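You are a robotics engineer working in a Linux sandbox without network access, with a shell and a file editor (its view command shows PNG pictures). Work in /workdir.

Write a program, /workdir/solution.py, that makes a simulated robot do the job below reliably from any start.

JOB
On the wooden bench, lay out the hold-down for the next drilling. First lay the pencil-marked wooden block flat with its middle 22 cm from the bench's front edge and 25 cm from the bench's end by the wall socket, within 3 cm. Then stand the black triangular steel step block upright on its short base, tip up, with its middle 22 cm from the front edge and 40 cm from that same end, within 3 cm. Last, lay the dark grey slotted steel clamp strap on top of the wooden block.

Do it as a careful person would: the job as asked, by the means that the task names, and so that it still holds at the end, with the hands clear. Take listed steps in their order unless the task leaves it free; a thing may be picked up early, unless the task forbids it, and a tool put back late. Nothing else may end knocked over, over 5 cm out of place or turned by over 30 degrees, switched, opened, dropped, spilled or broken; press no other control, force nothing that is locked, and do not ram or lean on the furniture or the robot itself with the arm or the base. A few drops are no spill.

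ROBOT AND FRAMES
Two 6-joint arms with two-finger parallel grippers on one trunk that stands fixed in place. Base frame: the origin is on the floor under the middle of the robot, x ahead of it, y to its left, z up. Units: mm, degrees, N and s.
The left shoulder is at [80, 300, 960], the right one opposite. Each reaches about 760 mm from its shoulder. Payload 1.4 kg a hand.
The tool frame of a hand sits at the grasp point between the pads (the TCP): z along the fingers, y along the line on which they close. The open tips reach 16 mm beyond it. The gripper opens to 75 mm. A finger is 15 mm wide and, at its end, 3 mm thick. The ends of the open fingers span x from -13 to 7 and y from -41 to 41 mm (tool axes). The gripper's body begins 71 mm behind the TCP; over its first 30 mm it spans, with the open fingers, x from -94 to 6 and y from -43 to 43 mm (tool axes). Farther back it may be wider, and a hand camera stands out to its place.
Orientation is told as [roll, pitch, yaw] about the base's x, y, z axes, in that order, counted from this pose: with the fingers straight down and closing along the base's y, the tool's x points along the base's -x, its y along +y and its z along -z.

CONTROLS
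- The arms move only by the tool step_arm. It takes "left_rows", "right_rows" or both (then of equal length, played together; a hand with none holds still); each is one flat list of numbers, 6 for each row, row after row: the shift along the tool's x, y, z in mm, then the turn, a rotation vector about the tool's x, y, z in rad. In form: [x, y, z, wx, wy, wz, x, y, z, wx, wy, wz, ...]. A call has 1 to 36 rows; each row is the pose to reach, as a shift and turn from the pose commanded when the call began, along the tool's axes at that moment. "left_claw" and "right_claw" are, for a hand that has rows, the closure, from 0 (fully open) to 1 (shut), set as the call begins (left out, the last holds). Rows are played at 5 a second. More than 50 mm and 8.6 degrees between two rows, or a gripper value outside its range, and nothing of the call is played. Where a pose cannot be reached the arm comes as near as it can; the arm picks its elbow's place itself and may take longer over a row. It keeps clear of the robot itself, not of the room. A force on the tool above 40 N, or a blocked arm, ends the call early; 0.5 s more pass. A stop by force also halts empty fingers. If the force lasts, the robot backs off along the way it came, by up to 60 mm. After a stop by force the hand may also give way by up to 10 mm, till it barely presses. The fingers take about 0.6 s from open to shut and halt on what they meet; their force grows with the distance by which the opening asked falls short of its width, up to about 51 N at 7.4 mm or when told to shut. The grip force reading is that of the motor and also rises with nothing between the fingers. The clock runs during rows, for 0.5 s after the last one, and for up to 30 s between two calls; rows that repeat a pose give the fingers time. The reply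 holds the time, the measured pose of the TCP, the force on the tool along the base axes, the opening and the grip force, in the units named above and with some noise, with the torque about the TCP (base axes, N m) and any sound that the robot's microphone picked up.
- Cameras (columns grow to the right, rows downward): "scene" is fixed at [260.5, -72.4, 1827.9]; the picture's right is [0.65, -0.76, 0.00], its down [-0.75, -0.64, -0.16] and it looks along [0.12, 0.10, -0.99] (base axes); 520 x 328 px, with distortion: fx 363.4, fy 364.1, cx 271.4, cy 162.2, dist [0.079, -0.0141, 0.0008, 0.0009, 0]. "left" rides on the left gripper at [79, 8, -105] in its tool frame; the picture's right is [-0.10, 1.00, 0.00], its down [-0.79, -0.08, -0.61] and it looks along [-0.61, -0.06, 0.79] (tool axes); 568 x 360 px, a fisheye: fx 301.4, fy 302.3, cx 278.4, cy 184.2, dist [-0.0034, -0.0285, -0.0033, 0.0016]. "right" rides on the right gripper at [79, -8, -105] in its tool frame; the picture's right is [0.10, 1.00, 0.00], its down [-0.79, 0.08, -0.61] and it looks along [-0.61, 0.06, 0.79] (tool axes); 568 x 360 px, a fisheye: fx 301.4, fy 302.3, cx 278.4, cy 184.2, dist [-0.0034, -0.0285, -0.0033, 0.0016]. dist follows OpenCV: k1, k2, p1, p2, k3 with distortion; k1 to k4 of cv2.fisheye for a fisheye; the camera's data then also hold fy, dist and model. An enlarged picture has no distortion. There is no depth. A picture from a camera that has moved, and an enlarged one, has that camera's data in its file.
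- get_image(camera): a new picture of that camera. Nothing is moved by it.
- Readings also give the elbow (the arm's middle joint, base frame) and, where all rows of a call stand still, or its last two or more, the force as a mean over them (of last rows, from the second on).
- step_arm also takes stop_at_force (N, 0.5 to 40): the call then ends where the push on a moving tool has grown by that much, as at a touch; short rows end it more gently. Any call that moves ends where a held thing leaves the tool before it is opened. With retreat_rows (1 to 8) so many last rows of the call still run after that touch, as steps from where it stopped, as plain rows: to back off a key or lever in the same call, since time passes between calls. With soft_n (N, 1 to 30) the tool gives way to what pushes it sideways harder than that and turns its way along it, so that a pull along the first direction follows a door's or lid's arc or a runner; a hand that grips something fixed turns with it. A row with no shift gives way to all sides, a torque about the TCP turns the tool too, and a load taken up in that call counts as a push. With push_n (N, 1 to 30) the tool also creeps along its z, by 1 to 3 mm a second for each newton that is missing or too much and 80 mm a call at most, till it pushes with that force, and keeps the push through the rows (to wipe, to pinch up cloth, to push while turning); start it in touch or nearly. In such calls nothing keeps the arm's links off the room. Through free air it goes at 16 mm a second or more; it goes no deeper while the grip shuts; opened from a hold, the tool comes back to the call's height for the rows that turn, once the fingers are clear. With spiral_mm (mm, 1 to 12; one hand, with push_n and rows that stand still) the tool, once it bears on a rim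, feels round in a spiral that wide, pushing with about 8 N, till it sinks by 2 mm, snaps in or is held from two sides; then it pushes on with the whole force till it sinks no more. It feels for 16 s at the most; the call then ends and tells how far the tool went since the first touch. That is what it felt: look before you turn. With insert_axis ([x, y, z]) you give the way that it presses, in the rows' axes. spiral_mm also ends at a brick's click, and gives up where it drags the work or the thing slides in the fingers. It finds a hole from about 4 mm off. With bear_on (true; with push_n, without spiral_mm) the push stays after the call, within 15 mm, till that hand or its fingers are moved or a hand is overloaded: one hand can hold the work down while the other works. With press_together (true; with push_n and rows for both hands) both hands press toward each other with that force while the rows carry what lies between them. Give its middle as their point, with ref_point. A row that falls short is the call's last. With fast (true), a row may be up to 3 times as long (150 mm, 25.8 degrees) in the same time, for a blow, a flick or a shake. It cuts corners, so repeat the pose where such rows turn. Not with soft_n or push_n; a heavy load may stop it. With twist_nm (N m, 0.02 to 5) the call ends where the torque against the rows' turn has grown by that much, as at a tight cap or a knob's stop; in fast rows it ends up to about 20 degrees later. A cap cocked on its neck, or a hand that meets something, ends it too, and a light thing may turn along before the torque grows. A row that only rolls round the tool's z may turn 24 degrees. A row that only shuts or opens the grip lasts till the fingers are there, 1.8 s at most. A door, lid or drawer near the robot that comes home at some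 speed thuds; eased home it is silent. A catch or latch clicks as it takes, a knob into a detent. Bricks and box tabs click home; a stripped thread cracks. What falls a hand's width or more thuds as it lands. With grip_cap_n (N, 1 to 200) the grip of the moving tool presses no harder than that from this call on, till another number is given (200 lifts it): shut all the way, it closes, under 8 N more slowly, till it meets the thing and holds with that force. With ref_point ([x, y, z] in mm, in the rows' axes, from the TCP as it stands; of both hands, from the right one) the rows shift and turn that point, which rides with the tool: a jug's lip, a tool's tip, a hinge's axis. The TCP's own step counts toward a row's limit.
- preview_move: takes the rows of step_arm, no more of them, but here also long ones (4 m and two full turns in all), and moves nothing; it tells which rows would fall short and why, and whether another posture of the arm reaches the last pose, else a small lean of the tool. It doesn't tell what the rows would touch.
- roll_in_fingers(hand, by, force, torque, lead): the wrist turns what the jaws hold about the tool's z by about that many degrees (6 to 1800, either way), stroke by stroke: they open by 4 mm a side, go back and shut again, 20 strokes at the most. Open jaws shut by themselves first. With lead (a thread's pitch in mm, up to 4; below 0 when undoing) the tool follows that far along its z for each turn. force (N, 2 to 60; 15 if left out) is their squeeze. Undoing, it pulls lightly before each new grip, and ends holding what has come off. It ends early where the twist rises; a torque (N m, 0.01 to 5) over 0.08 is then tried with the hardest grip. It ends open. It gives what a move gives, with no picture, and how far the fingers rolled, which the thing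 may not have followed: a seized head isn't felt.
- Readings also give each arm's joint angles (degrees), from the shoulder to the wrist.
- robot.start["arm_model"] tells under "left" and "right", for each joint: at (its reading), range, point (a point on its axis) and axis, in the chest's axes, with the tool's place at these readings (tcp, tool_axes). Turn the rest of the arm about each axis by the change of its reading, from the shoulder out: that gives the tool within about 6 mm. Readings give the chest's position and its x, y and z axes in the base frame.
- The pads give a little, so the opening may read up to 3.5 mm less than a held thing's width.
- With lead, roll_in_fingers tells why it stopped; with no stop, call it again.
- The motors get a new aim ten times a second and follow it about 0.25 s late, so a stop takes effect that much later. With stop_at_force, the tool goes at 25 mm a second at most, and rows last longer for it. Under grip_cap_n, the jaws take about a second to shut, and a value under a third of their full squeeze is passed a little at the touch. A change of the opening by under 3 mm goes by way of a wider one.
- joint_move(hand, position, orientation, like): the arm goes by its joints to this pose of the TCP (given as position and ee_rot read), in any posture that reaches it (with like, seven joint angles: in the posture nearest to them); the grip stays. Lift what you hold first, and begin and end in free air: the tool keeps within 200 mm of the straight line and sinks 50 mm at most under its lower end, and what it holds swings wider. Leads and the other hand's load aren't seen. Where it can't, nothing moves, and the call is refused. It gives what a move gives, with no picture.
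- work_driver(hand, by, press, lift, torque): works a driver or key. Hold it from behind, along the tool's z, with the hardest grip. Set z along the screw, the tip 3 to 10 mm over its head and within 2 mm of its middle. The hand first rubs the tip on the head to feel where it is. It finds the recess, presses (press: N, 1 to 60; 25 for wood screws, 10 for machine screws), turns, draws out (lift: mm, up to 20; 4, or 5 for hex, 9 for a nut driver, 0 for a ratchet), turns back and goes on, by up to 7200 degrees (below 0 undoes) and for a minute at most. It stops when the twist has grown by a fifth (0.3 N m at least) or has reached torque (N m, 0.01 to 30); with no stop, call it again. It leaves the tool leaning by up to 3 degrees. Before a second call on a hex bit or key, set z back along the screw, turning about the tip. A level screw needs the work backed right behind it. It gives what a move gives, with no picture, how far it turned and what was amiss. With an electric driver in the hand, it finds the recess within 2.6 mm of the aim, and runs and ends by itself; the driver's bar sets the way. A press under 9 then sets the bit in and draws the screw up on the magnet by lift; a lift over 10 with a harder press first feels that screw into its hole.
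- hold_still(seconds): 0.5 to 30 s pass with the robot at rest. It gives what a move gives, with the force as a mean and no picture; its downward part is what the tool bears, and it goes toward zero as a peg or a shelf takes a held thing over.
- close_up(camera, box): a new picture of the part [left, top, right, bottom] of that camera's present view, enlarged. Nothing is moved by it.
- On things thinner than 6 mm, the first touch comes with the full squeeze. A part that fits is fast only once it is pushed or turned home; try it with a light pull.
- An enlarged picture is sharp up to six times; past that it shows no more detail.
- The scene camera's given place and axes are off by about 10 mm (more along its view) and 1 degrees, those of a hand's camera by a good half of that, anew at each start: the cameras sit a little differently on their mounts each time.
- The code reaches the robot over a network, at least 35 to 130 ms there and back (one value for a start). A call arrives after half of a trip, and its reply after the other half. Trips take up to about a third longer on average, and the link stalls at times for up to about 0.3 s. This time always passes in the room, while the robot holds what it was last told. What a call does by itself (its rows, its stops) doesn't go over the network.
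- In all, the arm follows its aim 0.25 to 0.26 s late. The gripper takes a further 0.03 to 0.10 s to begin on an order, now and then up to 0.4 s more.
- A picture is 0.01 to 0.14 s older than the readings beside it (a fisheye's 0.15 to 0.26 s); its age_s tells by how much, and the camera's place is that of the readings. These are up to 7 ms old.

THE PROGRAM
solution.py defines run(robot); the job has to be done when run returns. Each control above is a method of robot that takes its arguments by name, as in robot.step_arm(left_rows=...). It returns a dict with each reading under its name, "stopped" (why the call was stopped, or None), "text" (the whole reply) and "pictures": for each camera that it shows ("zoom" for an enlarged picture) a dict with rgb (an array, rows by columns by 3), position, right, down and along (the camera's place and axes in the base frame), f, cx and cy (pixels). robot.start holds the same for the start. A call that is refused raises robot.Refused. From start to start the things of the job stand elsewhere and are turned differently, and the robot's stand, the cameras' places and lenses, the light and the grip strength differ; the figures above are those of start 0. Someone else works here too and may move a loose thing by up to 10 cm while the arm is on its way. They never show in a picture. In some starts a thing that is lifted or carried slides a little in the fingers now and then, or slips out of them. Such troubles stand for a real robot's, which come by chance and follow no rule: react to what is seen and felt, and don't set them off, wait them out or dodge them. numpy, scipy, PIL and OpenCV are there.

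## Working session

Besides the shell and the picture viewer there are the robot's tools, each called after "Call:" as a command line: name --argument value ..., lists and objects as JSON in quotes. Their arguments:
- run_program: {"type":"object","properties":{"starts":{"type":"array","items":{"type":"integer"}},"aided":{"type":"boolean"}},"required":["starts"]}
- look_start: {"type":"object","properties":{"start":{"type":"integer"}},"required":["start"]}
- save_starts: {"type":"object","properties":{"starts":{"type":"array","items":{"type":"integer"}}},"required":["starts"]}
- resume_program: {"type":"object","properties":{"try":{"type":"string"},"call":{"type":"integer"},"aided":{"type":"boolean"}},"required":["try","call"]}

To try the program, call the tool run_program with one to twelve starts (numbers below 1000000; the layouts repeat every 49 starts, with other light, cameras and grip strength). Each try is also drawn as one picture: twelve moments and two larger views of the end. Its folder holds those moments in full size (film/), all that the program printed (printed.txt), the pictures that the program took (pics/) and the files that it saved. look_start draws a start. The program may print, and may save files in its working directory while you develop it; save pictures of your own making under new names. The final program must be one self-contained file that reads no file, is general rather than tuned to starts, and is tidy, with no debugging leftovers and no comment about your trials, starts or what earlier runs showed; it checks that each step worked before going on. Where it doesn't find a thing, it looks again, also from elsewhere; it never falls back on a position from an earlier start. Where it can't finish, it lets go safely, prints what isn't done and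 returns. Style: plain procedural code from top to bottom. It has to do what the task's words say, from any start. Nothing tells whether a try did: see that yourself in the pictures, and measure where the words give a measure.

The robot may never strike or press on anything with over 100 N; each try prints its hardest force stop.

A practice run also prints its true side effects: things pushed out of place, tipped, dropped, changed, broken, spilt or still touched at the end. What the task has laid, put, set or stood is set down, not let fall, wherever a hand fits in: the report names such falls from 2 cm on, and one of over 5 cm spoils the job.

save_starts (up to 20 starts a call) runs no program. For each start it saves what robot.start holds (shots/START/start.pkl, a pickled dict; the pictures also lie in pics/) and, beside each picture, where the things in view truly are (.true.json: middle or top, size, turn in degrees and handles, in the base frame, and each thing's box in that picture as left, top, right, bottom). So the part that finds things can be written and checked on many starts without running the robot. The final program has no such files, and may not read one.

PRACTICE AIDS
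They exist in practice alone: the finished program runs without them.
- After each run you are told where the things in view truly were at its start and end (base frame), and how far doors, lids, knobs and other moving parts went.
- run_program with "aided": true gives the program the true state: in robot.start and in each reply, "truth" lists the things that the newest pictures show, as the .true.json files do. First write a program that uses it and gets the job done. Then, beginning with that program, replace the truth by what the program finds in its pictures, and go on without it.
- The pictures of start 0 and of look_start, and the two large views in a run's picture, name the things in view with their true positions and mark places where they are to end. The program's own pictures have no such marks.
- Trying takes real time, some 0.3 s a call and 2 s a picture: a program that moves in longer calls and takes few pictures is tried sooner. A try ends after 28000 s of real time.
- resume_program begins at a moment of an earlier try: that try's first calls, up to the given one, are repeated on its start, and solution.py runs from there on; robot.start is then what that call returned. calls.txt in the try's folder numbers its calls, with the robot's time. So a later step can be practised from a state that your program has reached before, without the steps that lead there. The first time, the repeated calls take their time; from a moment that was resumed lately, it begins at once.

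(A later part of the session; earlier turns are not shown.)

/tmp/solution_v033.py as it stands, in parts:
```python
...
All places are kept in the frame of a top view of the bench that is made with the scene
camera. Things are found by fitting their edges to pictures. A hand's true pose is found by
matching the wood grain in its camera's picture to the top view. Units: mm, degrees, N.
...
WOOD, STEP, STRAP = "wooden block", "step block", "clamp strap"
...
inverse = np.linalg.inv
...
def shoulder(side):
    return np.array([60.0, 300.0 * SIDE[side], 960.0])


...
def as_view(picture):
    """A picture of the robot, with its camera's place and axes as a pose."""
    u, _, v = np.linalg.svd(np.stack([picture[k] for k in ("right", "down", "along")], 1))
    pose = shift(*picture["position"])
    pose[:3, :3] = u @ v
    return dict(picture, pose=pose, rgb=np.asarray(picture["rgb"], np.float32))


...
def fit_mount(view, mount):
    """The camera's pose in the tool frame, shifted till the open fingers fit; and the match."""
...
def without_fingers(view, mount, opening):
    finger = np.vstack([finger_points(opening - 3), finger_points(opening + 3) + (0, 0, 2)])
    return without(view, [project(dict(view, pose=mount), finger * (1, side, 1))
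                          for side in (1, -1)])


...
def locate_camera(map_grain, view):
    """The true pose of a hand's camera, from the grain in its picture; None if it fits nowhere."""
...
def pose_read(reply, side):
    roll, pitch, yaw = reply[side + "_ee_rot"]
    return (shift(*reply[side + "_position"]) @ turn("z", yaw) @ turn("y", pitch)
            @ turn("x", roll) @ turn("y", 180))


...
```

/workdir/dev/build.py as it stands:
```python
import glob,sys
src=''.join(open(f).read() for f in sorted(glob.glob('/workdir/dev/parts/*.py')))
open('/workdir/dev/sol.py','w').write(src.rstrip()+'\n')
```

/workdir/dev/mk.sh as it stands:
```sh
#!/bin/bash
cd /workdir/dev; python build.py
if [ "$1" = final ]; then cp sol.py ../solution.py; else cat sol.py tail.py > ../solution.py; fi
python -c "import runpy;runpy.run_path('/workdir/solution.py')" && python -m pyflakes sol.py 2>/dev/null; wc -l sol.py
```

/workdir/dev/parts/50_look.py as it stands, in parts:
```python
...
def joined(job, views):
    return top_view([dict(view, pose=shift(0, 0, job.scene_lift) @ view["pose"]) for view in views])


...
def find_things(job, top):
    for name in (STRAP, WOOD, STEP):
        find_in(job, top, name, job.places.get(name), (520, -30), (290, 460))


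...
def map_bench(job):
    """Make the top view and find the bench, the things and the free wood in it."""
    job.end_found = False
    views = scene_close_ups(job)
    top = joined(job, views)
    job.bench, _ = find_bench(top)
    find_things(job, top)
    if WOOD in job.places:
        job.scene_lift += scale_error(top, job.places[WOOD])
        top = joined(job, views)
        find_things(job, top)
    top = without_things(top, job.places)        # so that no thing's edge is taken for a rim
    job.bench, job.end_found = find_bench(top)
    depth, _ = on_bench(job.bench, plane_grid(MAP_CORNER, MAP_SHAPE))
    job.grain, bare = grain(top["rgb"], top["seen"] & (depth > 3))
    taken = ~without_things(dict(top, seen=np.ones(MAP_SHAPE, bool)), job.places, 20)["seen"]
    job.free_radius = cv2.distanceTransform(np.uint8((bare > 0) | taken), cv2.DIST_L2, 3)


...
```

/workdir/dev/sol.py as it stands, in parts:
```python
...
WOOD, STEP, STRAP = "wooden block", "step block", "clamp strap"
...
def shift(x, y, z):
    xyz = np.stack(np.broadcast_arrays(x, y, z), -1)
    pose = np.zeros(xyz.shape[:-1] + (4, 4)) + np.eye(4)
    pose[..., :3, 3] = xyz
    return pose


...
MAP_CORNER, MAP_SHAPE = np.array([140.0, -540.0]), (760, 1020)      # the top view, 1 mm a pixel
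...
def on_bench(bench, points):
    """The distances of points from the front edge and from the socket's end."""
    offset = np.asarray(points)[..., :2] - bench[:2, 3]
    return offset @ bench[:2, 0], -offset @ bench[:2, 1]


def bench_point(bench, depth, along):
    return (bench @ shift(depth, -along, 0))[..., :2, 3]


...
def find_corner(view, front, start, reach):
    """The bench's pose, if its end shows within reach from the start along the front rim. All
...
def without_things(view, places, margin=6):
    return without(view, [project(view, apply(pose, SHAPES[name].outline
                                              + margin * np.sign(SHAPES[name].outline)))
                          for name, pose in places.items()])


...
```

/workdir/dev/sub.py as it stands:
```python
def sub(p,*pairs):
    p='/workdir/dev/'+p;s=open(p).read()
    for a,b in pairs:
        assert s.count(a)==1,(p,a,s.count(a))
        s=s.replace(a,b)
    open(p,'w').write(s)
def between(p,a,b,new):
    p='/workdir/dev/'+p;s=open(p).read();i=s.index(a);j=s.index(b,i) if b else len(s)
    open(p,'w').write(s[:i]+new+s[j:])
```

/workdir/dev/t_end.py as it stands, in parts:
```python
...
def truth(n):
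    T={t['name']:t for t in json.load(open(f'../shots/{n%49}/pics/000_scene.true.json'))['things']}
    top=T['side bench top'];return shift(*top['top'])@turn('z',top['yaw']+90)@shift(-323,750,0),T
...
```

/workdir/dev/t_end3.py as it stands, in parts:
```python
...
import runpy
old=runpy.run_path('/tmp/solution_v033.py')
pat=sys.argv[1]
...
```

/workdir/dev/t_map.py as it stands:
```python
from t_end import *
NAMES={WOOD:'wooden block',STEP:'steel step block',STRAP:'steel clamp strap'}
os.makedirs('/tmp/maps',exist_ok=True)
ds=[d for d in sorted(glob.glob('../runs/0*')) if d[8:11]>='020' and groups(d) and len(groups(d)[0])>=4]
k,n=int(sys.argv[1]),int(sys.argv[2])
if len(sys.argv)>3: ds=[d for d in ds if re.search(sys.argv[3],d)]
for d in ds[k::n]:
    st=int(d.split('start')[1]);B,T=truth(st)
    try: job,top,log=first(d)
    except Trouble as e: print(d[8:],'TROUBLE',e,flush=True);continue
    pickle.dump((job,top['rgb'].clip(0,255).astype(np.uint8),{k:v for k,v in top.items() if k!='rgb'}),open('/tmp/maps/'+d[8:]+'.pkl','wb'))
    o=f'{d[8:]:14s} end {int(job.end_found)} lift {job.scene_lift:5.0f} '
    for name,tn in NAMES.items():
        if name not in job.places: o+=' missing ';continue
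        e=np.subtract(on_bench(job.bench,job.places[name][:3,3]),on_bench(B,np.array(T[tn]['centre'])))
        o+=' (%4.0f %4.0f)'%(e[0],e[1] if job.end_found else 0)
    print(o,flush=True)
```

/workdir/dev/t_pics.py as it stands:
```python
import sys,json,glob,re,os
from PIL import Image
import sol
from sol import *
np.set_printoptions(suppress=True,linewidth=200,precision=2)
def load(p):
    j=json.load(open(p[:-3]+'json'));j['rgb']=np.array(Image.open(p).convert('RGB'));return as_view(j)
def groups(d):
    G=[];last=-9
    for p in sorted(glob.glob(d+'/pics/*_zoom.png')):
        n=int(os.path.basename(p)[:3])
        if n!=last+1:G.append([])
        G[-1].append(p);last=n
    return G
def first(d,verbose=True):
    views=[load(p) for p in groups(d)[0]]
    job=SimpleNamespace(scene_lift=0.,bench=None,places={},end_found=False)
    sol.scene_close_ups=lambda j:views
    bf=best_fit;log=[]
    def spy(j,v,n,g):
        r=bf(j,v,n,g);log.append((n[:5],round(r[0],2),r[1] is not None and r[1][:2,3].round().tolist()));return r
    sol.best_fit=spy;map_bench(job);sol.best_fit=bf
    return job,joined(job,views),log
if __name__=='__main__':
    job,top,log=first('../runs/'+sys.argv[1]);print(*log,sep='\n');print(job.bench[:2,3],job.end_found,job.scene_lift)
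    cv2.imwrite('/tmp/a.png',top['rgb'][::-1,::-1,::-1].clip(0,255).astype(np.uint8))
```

```bash
cat /tmp/bash_jobs.1000/b71cc00a69d6/stdout | sed 's/_start/\//; s/  */ /g'
```

```text
020/0 end 1 lift -22 ( 2 -1) ( 2 -1) ( 1 -2)
020/1 end 1 lift -12 ( 4 -2) ( 3 -1) ( 2 -0)
020/11 end 1 lift 2 ( 1 -2) ( 1 -2) ( 1 -1)
020/15 end 1 lift -10 ( 2 -2) ( 3 -1) ( 4 1)
020/25 end 1 lift 16 ( 7 -0) ( 8 -1) ( 7 1)
020/3 end 1 lift 33 ( 3 0) ( 4 4) ( 4 5)
021/0 end 1 lift -22 ( 2 -1) ( 2 -2) ( 1 -2)
021/1 end 1 lift -12 ( 4 -2) ( 3 -1) ( 2 -0)
021/15 end 1 lift -10 ( 2 -2) ( 2 -1) ( 4 1)
021/19 end 1 lift -2 ( 3 -1) ( 4 3) ( 3 -0)
021/25 end 1 lift 17 ( 7 -0) ( 8 -1) ( 7 1)
021/27 end 1 lift 20 ( 1 -3) ( 2 -4) ( 2 -4)
021/3 end 1 lift 33 ( 3 0) ( 4 4) ( 4 5)
021/42 end 1 lift 6 ( 2 -3) ( 3 -5) ( 2 -4)
022/10 end 0 lift -16 ( 2 0) ( 2 0) ( 1 0)
022/13 end 0 lift 13 ( 1 0) ( 0 0) ( 1 0)
022/14 end 1 lift -8 ( 2 -2) ( 3 -3) ( 2 -2)
022/16 end 1 lift 13 ( 2 -0) ( 2 -1) ( 1 0)
022/17 end 1 lift -3 ( 3 -1) ( 3 -1) ( 4 -1)
022/25 end 1 lift 17 ( 7 -0) ( 8 -1) ( 7 1)
022/27 end 1 lift 20 ( 1 -3) ( 2 -4) ( 2 -4)
022/30 end 1 lift -14 ( 3 -3) ( 2 -4) ( 0 -6)
022/4 end 1 lift -22 ( 2 -2) ( 2 -1) ( 1 -0)
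022/6 end 1 lift 1 ( 3 -1) ( 3 -0) ( 4 2)
022/7 end 1 lift 24 ( 3 0) ( 3 3) ( 3 5)
022/9 end 1 lift 6 ( 0 -5) ( 3 -4) ( -0 -2)
023/18 end 1 lift 12 ( 3 -2) ( 3 -0) ( 5 2)
023/20 end 1 lift 11 ( 3 -2) ( 3 -0) ( 4 0)
023/21 end 1 lift -3 ( 2 -2) ( 3 -2) ( 1 -4)
023/22 end 1 lift -21 ( 3 -4) ( 2 -5) ( 1 -6)
023/24 end 1 lift 4 ( 4 -0) ( 3 3) ( 2 3)
023/26 end 1 lift -24 ( 3 -1) ( 3 -2) ( 1 -3)
023/28 end 1 lift 1 ( 3 -2) ( 4 -1) ( 2 -2)
023/31 end 1 lift -3 ( 3 -0) ( 3 1) ( 1 1)
023/32 end 1 lift 15 ( 3 -0) ( 3 2) ( 3 2)
023/33 end 1 lift -9 ( 2 -1) ( 2 -2) ( 2 -1)
023/34 end 1 lift 11 ( 2 -2) ( 2 -3) ( 3 -3)
023/9 end 1 lift 6 ( 0 -5) ( 3 -4) ( -0 -2)
024/22 end 1 lift -21 ( 3 -5) ( 2 -6) ( 1 -7)
024/24 end 1 lift 4 ( 4 1) ( 3 4) ( 2 4)
024/31 end 1 lift -2 ( 4 -0) ( 3 1) ( 1 1)
024/36 end 0 lift -18 ( 1 0) ( -0 0) ( 1 0)
024/38 end 1 lift -5 ( 2 0) ( 3 1) ( 3 1)
024/39 end 1 lift 8 ( 3 -1) ( 4 2) ( 2 2)
024/40 end 1 lift -6 ( 1 -2) ( -0 -3) ( 1 -2)
024/41 end 1 lift -3 ( 1 -3) ( 3 -2) ( 0 -4)
024/43 end 1 lift 13 ( 3 0) ( 3 0) ( 2 1)
024/44 end 1 lift 14 ( 2 -1) ( 3 0) ( 4 2)
024/46 end 1 lift -8 ( 2 -3) ( 3 -5) ( 2 -6)
024/47 end 1 lift -19 ( 2 -3) ( 3 -3) ( 4 -2)
025/100 end 1 lift -14 ( 0 -5) ( 1 -4) ( -2 -7)
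025/103 end 1 lift -28 ( 2 -0) ( 2 1) ( 0 1)
025/106 end 1 lift 7 ( 3 -4) ( 2 -4) ( 2 -4)
025/109 end 1 lift 17 ( 4 -0) ( 3 1) ( 4 3)
025/110 end 1 lift 6 ( 3 6) ( 3 6) ( 3 8)
025/112 end 1 lift -12 ( 2 -1) ( 3 -1) ( -0 -4)
025/121 end 1 lift 2 ( 2 -2) ( 3 -2) ( 3 -1)
025/127 end 1 lift 11 ( 1 -4) ( 2 -5) ( 1 -4)
025/133 end 1 lift -11 ( 2 -2) ( 2 -2) ( 3 -2)
025/135 end 1 lift -5 ( 3 -2) ( 3 -3) ( 1 -3)
025/143 end 1 lift 13 ( 3 1) ( 2 1) ( 2 1)
025/146 end 1 lift 17 ( 2 -0) ( 3 0) ( 1 1)
026/109 end 1 lift 17 ( 4 -0) ( 3 1) ( 4 3)
026/121 end 1 lift 2 ( 2 -3) ( 3 -3) ( 3 -2)
026/146 end 1 lift 17 ( 2 -0) ( 3 0) ( 1 1)
027/196 end 1 lift 8 ( 2 -2) ( 3 -3) ( 4 -1)
027/197 end 1 lift -4 ( 3 -2) ( 3 -2) ( 2 -4)
027/199 end 1 lift -4 ( 2 -2) ( 2 -3) ( 2 -2)
027/200 end 1 lift -3 ( 2 -1) ( 3 2) ( 2 -0)
027/201 end 1 lift 12 ( 2 -2) ( 2 -2) ( 3 -0)
027/202 end 1 lift -0 ( 3 -2) ( 3 -2) ( 3 -1)
027/203 end 1 lift 6 ( 3 -2) ( 3 -2) ( 3 -2)
027/205 end 1 lift 17 ( 3 -1) ( 2 -0) ( 2 0)
027/206 end 1 lift -11 ( 2 -2) ( 3 -2) ( 3 1)
027/207 end 1 lift 7 ( 2 1) ( 1 -1) ( 2 -1)
027/209 end 0 lift 4 ( 2 0) ( 2 0) ( 2 0)
027/244 end 1 lift -2 ( 1 -3) ( 3 -1) ( 0 -1)
029/244 end 1 lift -4 ( 68 133) ( 137 -6) ( 2 -2)
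030/27 end 1 lift 20 ( 1 -3) ( 2 -4) ( 2 -4)
030/3 end 1 lift 33 ( 3 0) ( 4 3) ( 4 5)
030/30 end 1 lift -14 ( 3 -3) ( 2 -4) ( 0 -6)
031/2 end 1 lift -13 ( 1 2) ( 2 1) ( -2 -2)
031/27 end 1 lift 20 ( 1 -3) ( 2 -4) ( 2 -4)
031/3 end 1 lift 33 ( 3 0) ( 4 3) ( 4 5)
031/30 end 1 lift -14 ( 3 -3) ( 2 -4) ( 0 -6)
032/244 end 1 lift -4 ( 68 133) ( 137 -6) ( 2 -2)
033/309 end 1 lift 13 ( 3 0) ( 3 3) ( 4 3)
033/310 end 1 lift -9 ( 1 -4) ( -0 -4) ( 3 -3)
033/311 end 1 lift -8 ( 2 -3) ( 3 -4) ( 4 -2)
033/312 end 1 lift 13 ( 3 -1) ( 4 0) ( 4 1)
033/313 end 1 lift 5 ( 3 -2) ( 3 -1) ( 5 1)
033/314 end 0 lift 5 ( 2 0) ( 2 0) ( 3 0)
033/315 end 1 lift -4 ( 3 -2) ( 3 -2) ( 3 -1)
033/316 end 1 lift 10 ( 4 -2) ( 3 -1) ( 3 0)
033/321 end 1 lift 6 ( 6 -1) ( 6 1) ( 5 -0)
033/324 end 1 lift 24 ( 2 1) ( 1 2) ( 3 -1)
033/336 end 1 lift 5 ( 2 -3) ( 1 -5) ( 5 -5)
033/342 end 0 lift -6 ( 2 0) ( 1 0) ( 1 0)
034/343 end 1 lift 6 ( 3 -1) ( 3 -0) ( 2 -1)
034/344 end 1 lift -29 ( 3 1) ( 3 3) ( 3 2)
034/345 end 1 lift 7 ( 3 -3) ( 3 -3) ( 3 -1)
034/346 end 1 lift -2 ( 1 -1) ( -0 -2) ( -0 -3)
034/347 end 1 lift 1 ( 2 -1) ( -0 -3) ( -0 -4)
034/348 end 1 lift 17 ( 1 -5) ( 2 -5) ( 2 -4)
034/349 end 1 lift 12 ( 2 -3) ( 1 -3) ( 3 -3)
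034/350 end 1 lift -9 ( 3 -3) ( 3 -1) ( 3 -3)
034/351 end 1 lift -35 ( 18 -1) ( 2 -3) ( 2 -5)
034/352 end 1 lift 1 ( 4 -1) ( 4 -0) ( 2 1)
034/353 end 1 lift -16 ( 3 -0) ( 3 1) ( 4 1)
034/354 end 1 lift -4 ( 2 -1) ( 1 -0) ( 2 0)
```

```bash
cd /workdir/dev; python t_pics.py 034_start351
cat > t_paste.py <<'E'
from t_end import *
k,n=int(sys.argv[1]),int(sys.argv[2])
rng=np.random.default_rng(k)
fs=[f for f in sorted(glob.glob('/tmp/maps/0[23]*.pkl')) if f[10:13] in('025','027','033','034')]
bad=tot=none=0
for f in fs[k::n]:
    job,rgb,meta=pickle.load(open(f,'rb'))
    if not job.end_found: continue
    wood=job.places[WOOD];d,a=on_bench(job.bench,wood[:3,3])
    if a<45: continue
    front=job.bench@shift(0,-350,0)
    m=(~without_things(dict(meta,rgb=rgb,seen=np.ones(MAP_SHAPE,bool)),{WOOD:wood},5)['seen']).astype(np.float32)
    for al in rng.uniform(15,100,4):
        off=bench_point(job.bench,d,al)-wood[:2,3]
        M=np.float32([[1,0,off[1]],[0,1,off[0]]])
        w=lambda im:cv2.warpAffine(im,M,im.shape[1::-1])
        mm=w(m)[...,None];img=rgb.astype(np.float32)*(1-mm)+w(rgb.astype(np.float32))*mm
        top=dict(meta,rgb=img)
        res=[]
        for masked in(False,True):
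            v=without_things(top,{**job.places,WOOD:shift(*off,0)@wood}) if masked else top
            b=find_corner(v,front,0,720)
            res.append(None if b is None else round(float(on_bench(job.bench,b[:3,3])[1])))
        tot+=1
        if any(r is None or abs(r)>5 for r in res): print(f[10:-4],'along %.0f'%al,res,flush=True)
print('cases',tot)
E
(OMP_NUM_THREADS=1 python t_paste.py 0 2 > /tmp/m0.txt 2>&1 & OMP_NUM_THREADS=1 python t_paste.py 1 2 > /tmp/m1.txt 2>&1; wait); cat /tmp/m0.txt /tmp/m1.txt
```

```text
('clamp', np.float64(0.94), [507.0, -188.0])
('woode', np.float64(0.76), [578.0, 265.0])
('woode', np.float64(0.86), [579.0, 265.0])
('step ', np.float64(0.99), [513.0, -67.0])
('clamp', np.float64(0.92), [497.0, -181.0])
('woode', np.float64(0.75), [579.0, 254.0])
('step ', np.float64(0.98), [501.0, -64.0])
[433.64 268.86] True -35.0
025_start110 along 69 [10, 10]
025_start110 along 38 [6, 10]
025_start110 along 18 [8, 10]
025_start110 along 16 [8, 10]
025_start143 along 18 [-6, 1]
027_start199 along 26 [-10, 0]
033_start321 along 22 [-9, 1]
034_start347 along 32 [3, None]
034_start347 along 23 [-10, None]
cases 72
027_start200 along 29 [-6, 1]
027_start205 along 18 [-6, 0]
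034_start344 along 16 [None, None]
cases 84
```

```bash
cd /workdir/dev; cat > t_end4.py <<'E'
from t_end import *
import runpy
old=runpy.run_path('/tmp/solution_v033.py')
k,n=int(sys.argv[1]),int(sys.argv[2])
s=pickle.load(open('../shots/0/start.pkl','rb'))
mount0=inverse(pose_read(s,'left'))@as_view(s['pictures']['left'])['pose']
fs=[f for f in sorted(glob.glob('/tmp/maps/0[23]*.pkl')) if f[10:13] in('025','027','033','034') or f[10:-4] in('022_start10','022_start13','024_start36')]
for f in fs[k::n]:
    job,rgb,meta=pickle.load(open(f,'rb'));d='../runs/'+f[10:-4]
    B,T=truth(int(d.split('start')[1]))
    v=load(sorted(glob.glob(d+'/pics/*_left.png'))[1])
    _,mount=fit_mount(v,mount0);v=without_fingers(v,mount,75)
    cam=locate_camera(job.grain,without_things(v,job.places))
    if cam is None: print(f[10:-4],'no grain');continue
    v=without_things(dict(v,pose=cam),job.places)
    _,abreast=on_bench(job.bench,shoulder('left'));along=abreast+150
    want=on_bench(B,np.array(T['steel step block']['centre']))[1]
    r=[fc(v,job.bench,along+100,470) for fc in(old['find_corner'],find_corner)]
    print(f[10:-4].replace('_start','/'),'E' if job.end_found else '-',[None if b is None else round(float(on_bench(b,job.places[STEP][:3,3])[1]-want)) for b in r],end=' | ',flush=True)
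E
(OMP_NUM_THREADS=1 python t_end4.py 0 2 > /tmp/m0.txt 2>&1 & OMP_NUM_THREADS=1 python t_end4.py 1 2 > /tmp/m1.txt 2>&1; wait); cat /tmp/m0.txt /tmp/m1.txt
```

```text
022/10 - [-6, -6] | 024/36 - [-4, -3] | 025/103 E [1, 1] | 025/109 E [None, None] | 025/112 E [-1, 0] | 025/127 E [-4, -4] | 025/135 E [-2, -2] | 025/146 E [-10, -10] | 027/197 E [-4, -3] | 027/200 E [2, 2] | 027/202 E [-4, -3] | 027/205 E [-1, -1] | 027/207 E [None, None] | 027/244 E [-3, -2] | 033/310 E [-4, -4] | 033/312 E [0, 0] | 033/314 - [-1, -1] | 033/316 E [-6, -5] | 033/324 E [-1, -1] | 033/342 - [-1, -1] | 034/344 E [0, 0] | 034/346 E [-2, -1] | 034/348 E [-3, -3] | 034/350 E [1, 1] | 034/352 E [0, 0] | 034/354 E [None, None] | 022/13 - [-2, -1] | 025/100 E [1, 1] | 025/106 E [-4, -4] | 025/110 E [1, 1] | 025/121 E [-4, -4] | 025/133 E [-4, -4] | 025/143 E [1, 1] | 027/196 E [-3, -2] | 027/199 E [-2, -2] | 027/201 E [-2, -2] | 027/203 E [0, 0] | 027/206 E [-7, -7] | 027/209 - [1, 1] | 033/309 E [3, 3] | 033/311 E [-3, -3] | 033/313 E [-1, -1] | 033/315 E [-3, -2] | 033/321 E [0, 1] | 033/336 E [-4, -4] | 034/343 E [-1, -1] | 034/345 E [1, 1] | 034/347 E [-3, -3] | 034/349 E [-4, -4] | 034/351 E [None, None] | 034/353 E [2, 2] | 
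```

```bash
cd /workdir/dev; python - <<'E'
from sub import *
sub('parts/50_look.py',
('''        top = joined(job, views)
        find_things(job, top)
    top = without''','''        top, job.places = joined(job, views), {}
        find_things(job, top)
    top = without'''))
E
./mk.sh final
(OMP_NUM_THREADS=1 python t_map.py 0 2 '/03[34]|025_start1(10|46|06)|023_start22|021_start25' > /tmp/m0.txt 2>&1 & OMP_NUM_THREADS=1 python t_map.py 1 2 '/03[34]|025_start1(10|46|06)|023_start22|021_start25' > /tmp/m1.txt 2>&1; wait); sort /tmp/m0.txt /tmp/m1.txt | sed 's/_start/\//; s/  */ /g'; diff /tmp/solution_v033.py ../solution.py
```

```text
1613 sol.py
021/25 end 1 lift 17 ( 7 -0) ( 8 -1) ( 7 1)
023/22 end 1 lift -21 ( 3 -4) ( 2 -5) ( 1 -6)
025/106 end 1 lift 7 ( 3 -3) ( 2 -2) ( 2 -2)
025/110 end 1 lift 6 ( 3 6) ( 3 6) ( 3 8)
025/146 end 1 lift 17 ( 2 -0) ( 3 0) ( 1 1)
033/309 end 1 lift 13 ( 3 0) ( 3 3) ( 4 3)
033/310 end 1 lift -9 ( 1 -4) ( -0 -4) ( 3 -3)
033/311 end 1 lift -8 ( 2 -3) ( 3 -4) ( 4 -2)
033/312 end 1 lift 13 ( 3 -1) ( 4 0) ( 4 1)
033/313 end 1 lift 5 ( 3 -2) ( 3 -1) ( 5 1)
033/314 end 0 lift 5 ( 2 0) ( 2 0) ( 3 0)
033/315 end 1 lift -4 ( 3 -2) ( 3 -2) ( 3 -1)
033/316 end 1 lift 10 ( 4 -2) ( 3 -1) ( 3 0)
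033/321 end 1 lift 6 ( 6 -1) ( 6 1) ( 5 -0)
033/324 end 1 lift 24 ( 2 1) ( 1 2) ( 3 -1)
033/336 end 1 lift 5 ( 2 -3) ( 1 -5) ( 5 -5)
033/342 end 0 lift -6 ( 2 0) ( 1 0) ( 1 0)
034/343 end 1 lift 6 ( 3 -1) ( 3 -0) ( 2 -1)
034/344 end 1 lift -29 ( 3 0) ( 3 3) ( 2 2)
034/345 end 1 lift 7 ( 3 -3) ( 3 -3) ( 3 -1)
034/346 end 1 lift -2 ( 1 -1) ( -0 -2) ( -0 -3)
034/347 end 1 lift 1 ( 2 -1) ( -0 -2) ( -0 -4)
034/348 end 1 lift 17 ( 1 -5) ( 2 -5) ( 2 -4)
034/349 end 1 lift 12 ( 2 -3) ( 1 -3) ( 3 -3)
034/350 end 1 lift -9 ( 3 -3) ( 3 -1) ( 3 -3)
034/351 end 1 lift -35 ( 3 -3) ( 2 -3) ( 1 -5)
034/352 end 1 lift 1 ( 4 -1) ( 4 -0) ( 2 1)
034/353 end 1 lift -16 ( 3 -0) ( 3 1) ( 4 1)
034/354 end 1 lift -4 ( 2 -1) ( 1 -0) ( 2 0)
289c289
< def find_rim(view, inside, outward, reach, sideways, shortest, beyond, least):
---
> def find_rim(view, inside, outward, reach, sideways, shortest, share, beyond, least):
291,292c291,293
<     heading outward. At each of the distances beyond it, of which the first must be in sight, the
<     picture must differ from the bench by the least contrast.
---
>     heading outward. It must fill the given share of its line, as far as that is in sight. At each
>     of the distances beyond it, of which the first must be in sight, the picture must differ from
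>     the bench by the least contrast.
308,309c309,311
<         on_rim = (near > 0.08) & (np.min(far, 0) > least) & seen[:rows] & seen[beyond[0]:][:rows]
<         lengths.append(4 * on_rim.sum(1))
---
>         in_sight = seen[:rows] & seen[beyond[0]:][:rows]
>         on_rim = (near > 0.08) & (np.min(far, 0) > least) & in_sight
>         lengths.append(4 * on_rim.sum(1) * (on_rim.sum(1) >= share * in_sight.sum(1)))
323,324c325,326
<     """The bench's pose, if its end shows within reach from the start along the front rim. What
<     lies past the end must be unlike the bench, and wider than any of the things."""
---
>     """The bench's pose, if its end shows within reach from the start along the front rim. All
>     that lies past the end must be unlike the bench, for more than the width of any thing."""
326c328
<                    (-400, -10), 150, (45, 65), 0.15)
---
>                    (-400, -10), 150, 0.5, (45, 12, 22, 33, 65), 0.15)
337c339
<     rim = find_rim(top, start, inward + 180, 520, (-450, 450), 280, (5,), 0.08)
---
>     rim = find_rim(top, start, inward + 180, 520, (-450, 450), 280, 0, (5,), 0.08)
989,991c991,996
<     for first in (True, False):
<         top = joined(job, views)
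<         job.bench, job.end_found = find_bench(top)
---
>     top = joined(job, views)
>     job.bench, _ = find_bench(top)
>     find_things(job, top)
>     if WOOD in job.places:
>         job.scene_lift += scale_error(top, job.places[WOOD])
>         top, job.places = joined(job, views), {}
993,995c998,999
<         if first and WOOD in job.places:
<             job.scene_lift += scale_error(top, job.places[WOOD])
<     top = without_things(top, job.places)
---
>     top = without_things(top, job.places)        # so that no thing's edge is taken for a rim
>     job.bench, job.end_found = find_bench(top)
```

Call:
run_program --starts '[344,355,356,357,366,367,368,369,371,372,374,375]' --aided false

```text
start 344: the program ran to its end; ended at 569 s after 272 calls; force stops 0; side effects: none; picture: runs/035_start344/film.png
truly, at the start (base frame, mm): wooden block middle [576.0, 277.0, 909.0], turned 0.0 degrees; side bench top top [743.0, -400.0, 900.0], turned -90.0 degrees; steel step block middle [478.0, 13.0, 913.0], turned -176.0 degrees; steel clamp strap middle [507.0, -242.0, 910.0], turned -126.0 degrees; microfibre cloth middle [620.0, -458.0, 903.0], its own corners [[501.0, -592.0, 903.0], [744.0, -579.0, 904.0], [734.0, -333.0, 903.0], [490.0, -345.0, 904.0]], 100% lying open; spare cap screw middle [518.0, -640.0, 916.0], turned 0.0 degrees; left side bench drawer middle [616.0, -71.0, 778.0], slid to 0.0 (shut 0.0, open 415.0)
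truly, at the end (base frame, mm): wooden block middle [627.0, 115.0, 909.0], turned 4.0 degrees; side bench top top [743.0, -400.0, 900.0], turned -90.0 degrees; steel step block middle [637.0, -45.0, 942.0], turned -78.0 degrees; steel clamp strap middle [625.0, 110.0, 928.0], turned -86.0 degrees; spare cap screw middle [518.0, -640.0, 916.0], turned 0.0 degrees
truly, parts that move: left side bench drawer slides from 0 (shut) to 415 (open) mm: 0 at the start, 0 to 0 on the way, 0 at the end; pack two catch turns from 0 (shut) to 9 (open) degrees: -0 at the start, -0 to -0 on the way, -0 at the end; g clamp screw turns from 5000 (shut) to 0 (open) degrees: -0 at the start, -0 to -0 on the way, -0 at the end; g clamp pad slides from -25 (shut) to 42 (open) mm: -0 at the start, -0 to -0 on the way, -0 at the end
Trouble: stopped in row 18 (left hand): the held thing left the tool; the commanded pose is now the measured one
Trouble: the step block is no longer where it was
Trouble: stopped in row 10 (left hand): the held thing left the tool; the commanded pose is now the measured one
Trouble: stopped in row 3 (left hand): the held thing left the tool; the commanded pose is now the measured one
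Trouble: stopped in row 1 (right hand): the held thing left the tool; the commanded pose is now the measured one
Done: the block, the step block and the strap are in their places.

start 355: the program ran to its end; ended at 369 s after 205 calls; force stops 0; side effects: none; picture: runs/035_start355/film.png
truly, at the start (base frame, mm): wooden block middle [555.0, 308.0, 909.0], turned 0.0 degrees; steel step block middle [478.0, 13.0, 913.0], turned -176.0 degrees; steel clamp strap middle [582.0, -264.0, 910.0], turned 113.0 degrees; microfibre cloth middle [620.0, -458.0, 903.0], its own corners [[501.0, -592.0, 903.0], [744.0, -579.0, 904.0], [734.0, -333.0, 903.0], [490.0, -345.0, 904.0]], 100% lying open; left side bench drawer middle [616.0, -71.0, 778.0], slid to 0.0 (shut 0.0, open 415.0); spare cap screw middle [518.0, -640.0, 916.0], turned 0.0 degrees
truly, at the end (base frame, mm): wooden block middle [638.0, 93.0, 909.0], turned 7.0 degrees; side bench top top [743.0, -400.0, 900.0], turned -90.0 degrees; steel step block middle [643.0, -55.0, 942.0], turned 108.0 degrees; steel clamp strap middle [638.0, 88.0, 928.0], turned -83.0 degrees; spare cap screw middle [518.0, -640.0, 916.0], turned 0.0 degrees
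truly, parts that move: left side bench drawer slides from 0 (shut) to 415 (open) mm: 0 at the start, 0 to 0 on the way, 0 at the end; pack two catch turns from 0 (shut) to 9 (open) degrees: -0 at the start, -0 to -0 on the way, -0 at the end; g clamp screw turns from 5000 (shut) to 0 (open) degrees: -0 at the start, -0 to -0 on the way, -0 at the end; g clamp pad slides from -25 (shut) to 42 (open) mm: -0 at the start, -0 to -0 on the way, -0 at the end
Trouble: stopped in row 2 (right hand): the held thing left the tool; the commanded pose is now the measured one
Trouble: stopped in row 2 (right hand): the held thing left the tool; the commanded pose is now the measured one
Done: the block, the step block and the strap are in their places.

start 356: the program ran to its end; ended at 322 s after 178 calls; force stops 0; side effects: none; picture: runs/035_start356/film.png
truly, at the start (base frame, mm): wooden block middle [473.0, 144.0, 909.0], turned 0.0 degrees; side bench top top [693.0, -500.0, 900.0], turned -90.0 degrees; steel step block middle [428.0, -87.0, 913.0], turned -176.0 degrees; steel clamp strap middle [496.0, -328.0, 910.0], turned -109.0 degrees; left side bench drawer middle [566.0, -171.0, 778.0], slid to 0.0 (shut 0.0, open 415.0); microfibre cloth middle [570.0, -558.0, 903.0], its own corners [[451.0, -692.0, 903.0], [694.0, -679.0, 904.0], [684.0, -433.0, 903.0], [440.0, -445.0, 904.0]], 100% lying open
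truly, at the end (base frame, mm): wooden block middle [596.0, 0.0, 909.0], turned 0.0 degrees; side bench top top [693.0, -500.0, 900.0], turned -90.0 degrees; steel step block middle [582.0, -153.0, 942.0], turned 106.0 degrees; steel clamp strap middle [599.0, -1.0, 928.0], turned -91.0 degrees; spare cap screw middle [468.0, -740.0, 916.0], turned 0.0 degrees
truly, parts that move: left side bench drawer slides from 0 (shut) to 415 (open) mm: 0 at the start, 0 to 0 on the way, 0 at the end; pack two catch turns from 0 (shut) to 9 (open) degrees: -0 at the start, -0 to -0 on the way, -0 at the end; g clamp screw turns from 5000 (shut) to 0 (open) degrees: -0 at the start, -0 to -0 on the way, -0 at the end; g clamp pad slides from -25 (shut) to 42 (open) mm: -0 at the start, -0 to -0 on the way, -0 at the end
Trouble: the wooden block slipped out of the fingers
Trouble: the clamp strap is no longer where it was
Done: the block, the step block and the strap are in their places.

start 357: the program ran to its end; ended at 1310 s after 600 calls; force stops 0; side effects: none; picture: runs/035_start357/film.png
truly, at the start (base frame, mm): wooden block middle [500.0, 152.0, 909.0], turned 0.0 degrees; side bench top top [693.0, -450.0, 900.0], turned -90.0 degrees; steel step block middle [428.0, -37.0, 913.0], turned -176.0 degrees; steel clamp strap middle [628.0, -297.0, 910.0], turned -42.0 degrees; left side bench drawer middle [566.0, -121.0, 778.0], slid to 0.0 (shut 0.0, open 415.0); microfibre cloth middle [570.0, -508.0, 903.0], its own corners [[451.0, -642.0, 903.0], [694.0, -629.0, 904.0], [684.0, -383.0, 903.0], [440.0, -395.0, 904.0]], 100% lying open; spare cap screw middle [468.0, -690.0, 916.0], turned 0.0 degrees
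truly, at the end (base frame, mm): wooden block middle [590.0, 48.0, 909.0], turned 6.0 degrees; side bench top top [693.0, -450.0, 900.0], turned -90.0 degrees; steel step block middle [587.0, -101.0, 942.0], turned 114.0 degrees; steel clamp strap middle [448.0, -145.0, 913.0], turned -45.0 degrees; spare cap screw middle [468.0, -690.0, 916.0], turned 0.0 degrees; microfibre cloth middle [570.0, -508.0, 903.0], its own corners [[451.0, -642.0, 903.0], [694.0, -629.0, 904.0], [684.0, -383.0, 903.0], [440.0, -395.0, 904.0]], 100% lying open
truly, parts that move: left side bench drawer slides from 0 (shut) to 415 (open) mm: 0 at the start, 0 to 0 on the way, 0 at the end; pack two catch turns from 0 (shut) to 9 (open) degrees: -0 at the start, -0 to -0 on the way, -0 at the end; g clamp screw turns from 5000 (shut) to 0 (open) degrees: -0 at the start, -0 to -0 on the way, -0 at the end; g clamp pad slides from -25 (shut) to 42 (open) mm: -0 at the start, -0 to -0 on the way, -0 at the end
Trouble: stopped in row 11 (left hand): the held thing left the tool; the commanded pose is now the measured one
Trouble: stopped in row 19 (right hand): the held thing left the tool; the commanded pose is now the measured one
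Trouble: the clamp strap is no longer where it was
Trouble: the clamp strap is no longer where it was
Trouble: the clamp strap is no longer where it was
Trouble: the clamp strap is no longer where it was
Trouble: the clamp strap is no longer where it was
Trouble: the clamp strap is no longer where it was
Trouble: the clamp strap is no longer where it was
Trouble: the clamp strap is no longer where it was
Trouble: the clamp strap is no longer where it was
Trouble: the clamp strap is no longer where it was
Trouble: the clamp strap is no longer where it was
Trouble: the clamp strap is no longer where it was
Trouble: the clamp strap is no longer where it was
Trouble: the clamp strap is no longer where it was
Not done, or not seen to be in its place: clamp strap

start 366: the program ran to its end; ended at 284 s after 154 calls; force stops 0; side effects: none; picture: runs/035_start366/film.png
truly, at the start (base frame, mm): wooden block middle [479.0, 83.0, 909.0], turned 0.0 degrees; side bench top top [693.0, -450.0, 900.0], turned -90.0 degrees; steel step block middle [428.0, -37.0, 913.0], turned -176.0 degrees; steel clamp strap middle [442.0, -255.0, 910.0], turned -150.0 degrees; left side bench drawer middle [566.0, -121.0, 778.0], slid to 0.0 (shut 0.0, open 415.0); microfibre cloth middle [570.0, -508.0, 903.0], its own corners [[451.0, -642.0, 903.0], [694.0, -629.0, 904.0], [684.0, -383.0, 903.0], [440.0, -395.0, 904.0]], 100% lying open; spare cap screw middle [468.0, -690.0, 916.0], turned 0.0 degrees
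truly, at the end (base frame, mm): wooden block middle [586.0, 47.0, 909.0], turned 6.0 degrees; side bench top top [693.0, -450.0, 900.0], turned -90.0 degrees; steel step block middle [582.0, -92.0, 942.0], turned 112.0 degrees; steel clamp strap middle [585.0, 47.0, 928.0], turned -84.0 degrees; spare cap screw middle [468.0, -690.0, 916.0], turned 0.0 degrees; microfibre cloth middle [570.0, -508.0, 903.0], its own corners [[451.0, -642.0, 903.0], [694.0, -629.0, 904.0], [684.0, -383.0, 903.0], [440.0, -395.0, 904.0]], 100% lying open
truly, parts that move: left side bench drawer slides from 0 (shut) to 415 (open) mm: 0 at the start, 0 to 0 on the way, 0 at the end; pack two catch turns from 0 (shut) to 9 (open) degrees: -0 at the start, -0 to -0 on the way, -0 at the end; g clamp screw turns from 5000 (shut) to 0 (open) degrees: -0 at the start, -0 to -0 on the way, -0 at the end; g clamp pad slides from -25 (shut) to 42 (open) mm: -0 at the start, -0 to -0 on the way, -0 at the end
Done: the block, the step block and the strap are in their places.

start 367: the program ran to its end; ended at 273 s after 148 calls; force stops 0; side effects: none; picture: runs/035_start367/film.png
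truly, at the start (base frame, mm): wooden block middle [511.0, 94.0, 909.0], turned 0.0 degrees; side bench top top [693.0, -500.0, 900.0], turned -90.0 degrees; steel step block middle [428.0, -87.0, 913.0], turned -176.0 degrees; steel clamp strap middle [423.0, -248.0, 910.0], turned 65.0 degrees; left side bench drawer middle [566.0, -171.0, 778.0], slid to 0.0 (shut 0.0, open 415.0); microfibre cloth middle [570.0, -558.0, 903.0], its own corners [[451.0, -692.0, 903.0], [694.0, -679.0, 904.0], [684.0, -433.0, 903.0], [440.0, -445.0, 904.0]], 100% lying open
truly, at the end (base frame, mm): wooden block middle [590.0, -1.0, 909.0], turned 0.0 degrees; side bench top top [693.0, -500.0, 900.0], turned -90.0 degrees; steel step block middle [584.0, -143.0, 942.0], turned 105.0 degrees; steel clamp strap middle [589.0, 3.0, 928.0], turned 90.0 degrees; spare cap screw middle [468.0, -740.0, 916.0], turned 0.0 degrees
truly, parts that move: left side bench drawer slides from 0 (shut) to 415 (open) mm: 0 at the start, 0 to 0 on the way, 0 at the end; pack two catch turns from 0 (shut) to 9 (open) degrees: -0 at the start, -0 to -0 on the way, -0 at the end; g clamp screw turns from 5000 (shut) to 0 (open) degrees: -0 at the start, -0 to -0 on the way, -0 at the end; g clamp pad slides from -25 (shut) to 42 (open) mm: -0 at the start, -0 to -0 on the way, -0 at the end
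Done: the block, the step block and the strap are in their places.

start 368: the program ran to its end; ended at 439 s after 259 calls; force stops 0; side effects: none; picture: runs/035_start368/film.png
truly, at the start (base frame, mm): wooden block middle [597.0, 193.0, 909.0], turned 0.0 degrees; side bench top top [793.0, -350.0, 900.0], turned -90.0 degrees; steel step block middle [528.0, 63.0, 913.0], turned -176.0 degrees; steel clamp strap middle [517.0, -198.0, 910.0], turned -51.0 degrees; microfibre cloth middle [670.0, -408.0, 903.0], its own corners [[551.0, -542.0, 903.0], [794.0, -529.0, 904.0], [784.0, -283.0, 903.0], [540.0, -295.0, 904.0]], 100% lying open; spare cap screw middle [568.0, -590.0, 916.0], turned 0.0 degrees; left side bench drawer middle [666.0, -21.0, 778.0], slid to 0.0 (shut 0.0, open 415.0)
truly, at the end (base frame, mm): wooden block middle [690.0, 148.0, 909.0], turned 7.0 degrees; side bench top top [793.0, -350.0, 900.0], turned -90.0 degrees; steel step block middle [692.0, -6.0, 942.0], turned -116.0 degrees; steel clamp strap middle [680.0, 140.0, 928.0], turned -88.0 degrees
truly, parts that move: left side bench drawer slides from 0 (shut) to 415 (open) mm: 0 at the start, 0 to 0 on the way, 0 at the end; pack two catch turns from 0 (shut) to 9 (open) degrees: -0 at the start, -0 to -0 on the way, -0 at the end; g clamp screw turns from 5000 (shut) to 0 (open) degrees: -0 at the start, -0 to -0 on the way, -0 at the end
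Trouble: the step block is no longer where it was
Trouble: stopped in row 2 (right hand): the held thing left the tool; the commanded pose is now the measured one
Done: the block, the step block and the strap are in their places.

start 369: the program ran to its end; ended at 331 s after 162 calls; force stops 0; side effects: none; picture: runs/035_start369/film.png
truly, at the start (base frame, mm): wooden block middle [471.0, 134.0, 909.0], turned 0.0 degrees; side bench top top [693.0, -500.0, 900.0], turned -90.0 degrees; steel step block middle [428.0, -87.0, 913.0], turned -176.0 degrees; steel clamp strap middle [548.0, -258.0, 910.0], turned 108.0 degrees; left side bench drawer middle [566.0, -171.0, 778.0], slid to 0.0 (shut 0.0, open 415.0); microfibre cloth middle [570.0, -558.0, 903.0], its own corners [[451.0, -692.0, 903.0], [694.0, -679.0, 904.0], [684.0, -433.0, 903.0], [440.0, -445.0, 904.0]], 100% lying open
truly, at the end (base frame, mm): wooden block middle [589.0, -2.0, 909.0], turned 0.0 degrees; side bench top top [693.0, -500.0, 900.0], turned -90.0 degrees; steel step block middle [588.0, -145.0, 942.0], turned 93.0 degrees; steel clamp strap middle [588.0, 3.0, 928.0], turned 90.0 degrees
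truly, parts that move: left side bench drawer slides from 0 (shut) to 415 (open) mm: 0 at the start, 0 to 0 on the way, 0 at the end; pack two catch turns from 0 (shut) to 9 (open) degrees: -0 at the start, -0 to -0 on the way, -0 at the end; g clamp screw turns from 5000 (shut) to 0 (open) degrees: -0 at the start, -0 to -0 on the way, -0 at the end; g clamp pad slides from -25 (shut) to 42 (open) mm: -0 at the start, -0 to -0 on the way, -0 at the end
Trouble: the step block is no longer where it was
Done: the block, the step block and the strap are in their places.

start 371: the program ran to its end; ended at 316 s after 168 calls; force stops 0; side effects: none; picture: runs/035_start371/film.png
truly, at the start (base frame, mm): wooden block middle [462.0, 196.0, 909.0], turned 0.0 degrees; side bench top top [693.0, -400.0, 900.0], turned -90.0 degrees; steel step block middle [428.0, 13.0, 913.0], turned -176.0 degrees; steel clamp strap middle [546.0, -183.0, 910.0], turned -109.0 degrees; microfibre cloth middle [570.0, -458.0, 903.0], its own corners [[451.0, -592.0, 903.0], [694.0, -579.0, 904.0], [684.0, -333.0, 903.0], [440.0, -345.0, 904.0]], 100% lying open; left side bench drawer middle [566.0, -71.0, 778.0], slid to 0.0 (shut 0.0, open 415.0); spare cap screw middle [468.0, -640.0, 916.0], turned 0.0 degrees
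truly, at the end (base frame, mm): wooden block middle [586.0, 95.0, 909.0], turned 12.0 degrees; side bench top top [693.0, -400.0, 900.0], turned -90.0 degrees; steel step block middle [589.0, -55.0, 942.0], turned -123.0 degrees; steel clamp strap middle [571.0, 92.0, 928.0], turned -72.0 degrees; spare cap screw middle [468.0, -640.0, 916.0], turned 0.0 degrees; microfibre cloth middle [570.0, -458.0, 903.0], its own corners [[451.0, -592.0, 903.0], [694.0, -579.0, 904.0], [684.0, -333.0, 903.0], [440.0, -345.0, 904.0]], 100% lying open
truly, parts that move: left side bench drawer slides from 0 (shut) to 415 (open) mm: 0 at the start, 0 to 0 on the way, 0 at the end; pack two catch turns from 0 (shut) to 9 (open) degrees: -0 at the start, -0 to -0 on the way, -0 at the end; g clamp screw turns from 5000 (shut) to 0 (open) degrees: -0 at the start, -0 to -0 on the way, -0 at the end; g clamp pad slides from -25 (shut) to 42 (open) mm: -0 at the start, -0 to -0 on the way, -0 at the end
Trouble: the step block is no longer where it was
Done: the block, the step block and the strap are in their places.

start 372: the program ran to its end; ended at 283 s after 150 calls; force stops 0; side effects: none; picture: runs/035_start372/film.png
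truly, at the start (base frame, mm): wooden block middle [501.0, 67.0, 909.0], turned 0.0 degrees; side bench top top [693.0, -450.0, 900.0], turned -90.0 degrees; steel step block middle [428.0, -37.0, 913.0], turned -176.0 degrees; steel clamp strap middle [406.0, -157.0, 910.0], turned 167.0 degrees; left side bench drawer middle [566.0, -121.0, 778.0], slid to 0.0 (shut 0.0, open 415.0); microfibre cloth middle [570.0, -508.0, 903.0], its own corners [[451.0, -642.0, 903.0], [694.0, -629.0, 904.0], [684.0, -383.0, 903.0], [440.0, -395.0, 904.0]], 100% lying open
truly, at the end (base frame, mm): wooden block middle [586.0, 51.0, 909.0], turned 6.0 degrees; side bench top top [693.0, -450.0, 900.0], turned -90.0 degrees; steel step block middle [586.0, -97.0, 942.0], turned 110.0 degrees; steel clamp strap middle [578.0, 55.0, 928.0], turned 100.0 degrees; microfibre cloth middle [570.0, -508.0, 903.0], its own corners [[451.0, -642.0, 903.0], [694.0, -629.0, 904.0], [684.0, -383.0, 903.0], [440.0, -395.0, 904.0]], 100% lying open
truly, parts that move: left side bench drawer slides from 0 (shut) to 415 (open) mm: 0 at the start, 0 to 0 on the way, 0 at the end; pack two catch turns from 0 (shut) to 9 (open) degrees: -0 at the start, -0 to -0 on the way, -0 at the end; g clamp screw turns from 5000 (shut) to 0 (open) degrees: -0 at the start, -0 to -0 on the way, -0 at the end; g clamp pad slides from -25 (shut) to 42 (open) mm: -0 at the start, -0 to -0 on the way, -0 at the end
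Done: the block, the step block and the strap are in their places.

start 374: the program ran to its end; ended at 315 s after 161 calls; force stops 0; side effects: none; picture: runs/035_start374/film.png
truly, at the start (base frame, mm): wooden block middle [538.0, 82.0, 909.0], turned 0.0 degrees; side bench top top [743.0, -500.0, 900.0], turned -90.0 degrees; steel step block middle [478.0, -87.0, 913.0], turned -176.0 degrees; steel clamp strap middle [607.0, -372.0, 910.0], turned -115.0 degrees; left side bench drawer middle [616.0, -171.0, 778.0], slid to 0.0 (shut 0.0, open 415.0); microfibre cloth middle [620.0, -558.0, 903.0], its own corners [[501.0, -692.0, 903.0], [744.0, -679.0, 904.0], [734.0, -433.0, 903.0], [490.0, -445.0, 904.0]], 100% lying open
truly, at the end (base frame, mm): wooden block middle [641.0, -2.0, 909.0], turned -11.0 degrees; side bench top top [743.0, -500.0, 900.0], turned -90.0 degrees; steel step block middle [631.0, -153.0, 942.0], turned 75.0 degrees; steel clamp strap middle [632.0, 0.0, 928.0], turned -86.0 degrees
truly, parts that move: left side bench drawer slides from 0 (shut) to 415 (open) mm: 0 at the start, 0 to 0 on the way, 0 at the end; pack two catch turns from 0 (shut) to 9 (open) degrees: -0 at the start, -0 to -0 on the way, -0 at the end; g clamp screw turns from 5000 (shut) to 0 (open) degrees: -0 at the start, -0 to -0 on the way, -0 at the end; g clamp pad slides from -25 (shut) to 42 (open) mm: -0 at the start, -0 to -0 on the way, -0 at the end
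Done: the block, the step block and the strap are in their places.

start 375: the program ran to its end; ended at 312 s after 152 calls; force stops 0; side effects: none; picture: runs/035_start375/film.png
truly, at the start (base frame, mm): wooden block middle [523.0, 140.0, 909.0], turned 0.0 degrees; side bench top top [693.0, -450.0, 900.0], turned -90.0 degrees; steel step block middle [428.0, -37.0, 913.0], turned -176.0 degrees; steel clamp strap middle [392.0, -190.0, 910.0], turned 4.0 degrees; left side bench drawer middle [566.0, -121.0, 778.0], slid to 0.0 (shut 0.0, open 415.0); microfibre cloth middle [570.0, -508.0, 903.0], its own corners [[451.0, -642.0, 903.0], [694.0, -629.0, 904.0], [684.0, -383.0, 903.0], [440.0, -395.0, 904.0]], 100% lying open; spare cap screw middle [468.0, -690.0, 916.0], turned 0.0 degrees
truly, at the end (base frame, mm): wooden block middle [588.0, 48.0, 909.0], turned 5.0 degrees; side bench top top [693.0, -450.0, 900.0], turned -90.0 degrees; steel step block middle [582.0, -90.0, 942.0], turned 93.0 degrees; steel clamp strap middle [586.0, 41.0, 928.0], turned 95.0 degrees; spare cap screw middle [468.0, -690.0, 916.0], turned 0.0 degrees
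truly, parts that move: left side bench drawer slides from 0 (shut) to 415 (open) mm: 0 at the start, 0 to 0 on the way, 0 at the end; pack two catch turns from 0 (shut) to 9 (open) degrees: -0 at the start, -0 to -0 on the way, -0 at the end; g clamp screw turns from 5000 (shut) to 0 (open) degrees: -0 at the start, -0 to -0 on the way, -0 at the end; g clamp pad slides from -25 (shut) to 42 (open) mm: -0 at the start, -0 to -0 on the way, -0 at the end
Done: the block, the step block and the strap are in their places.
```

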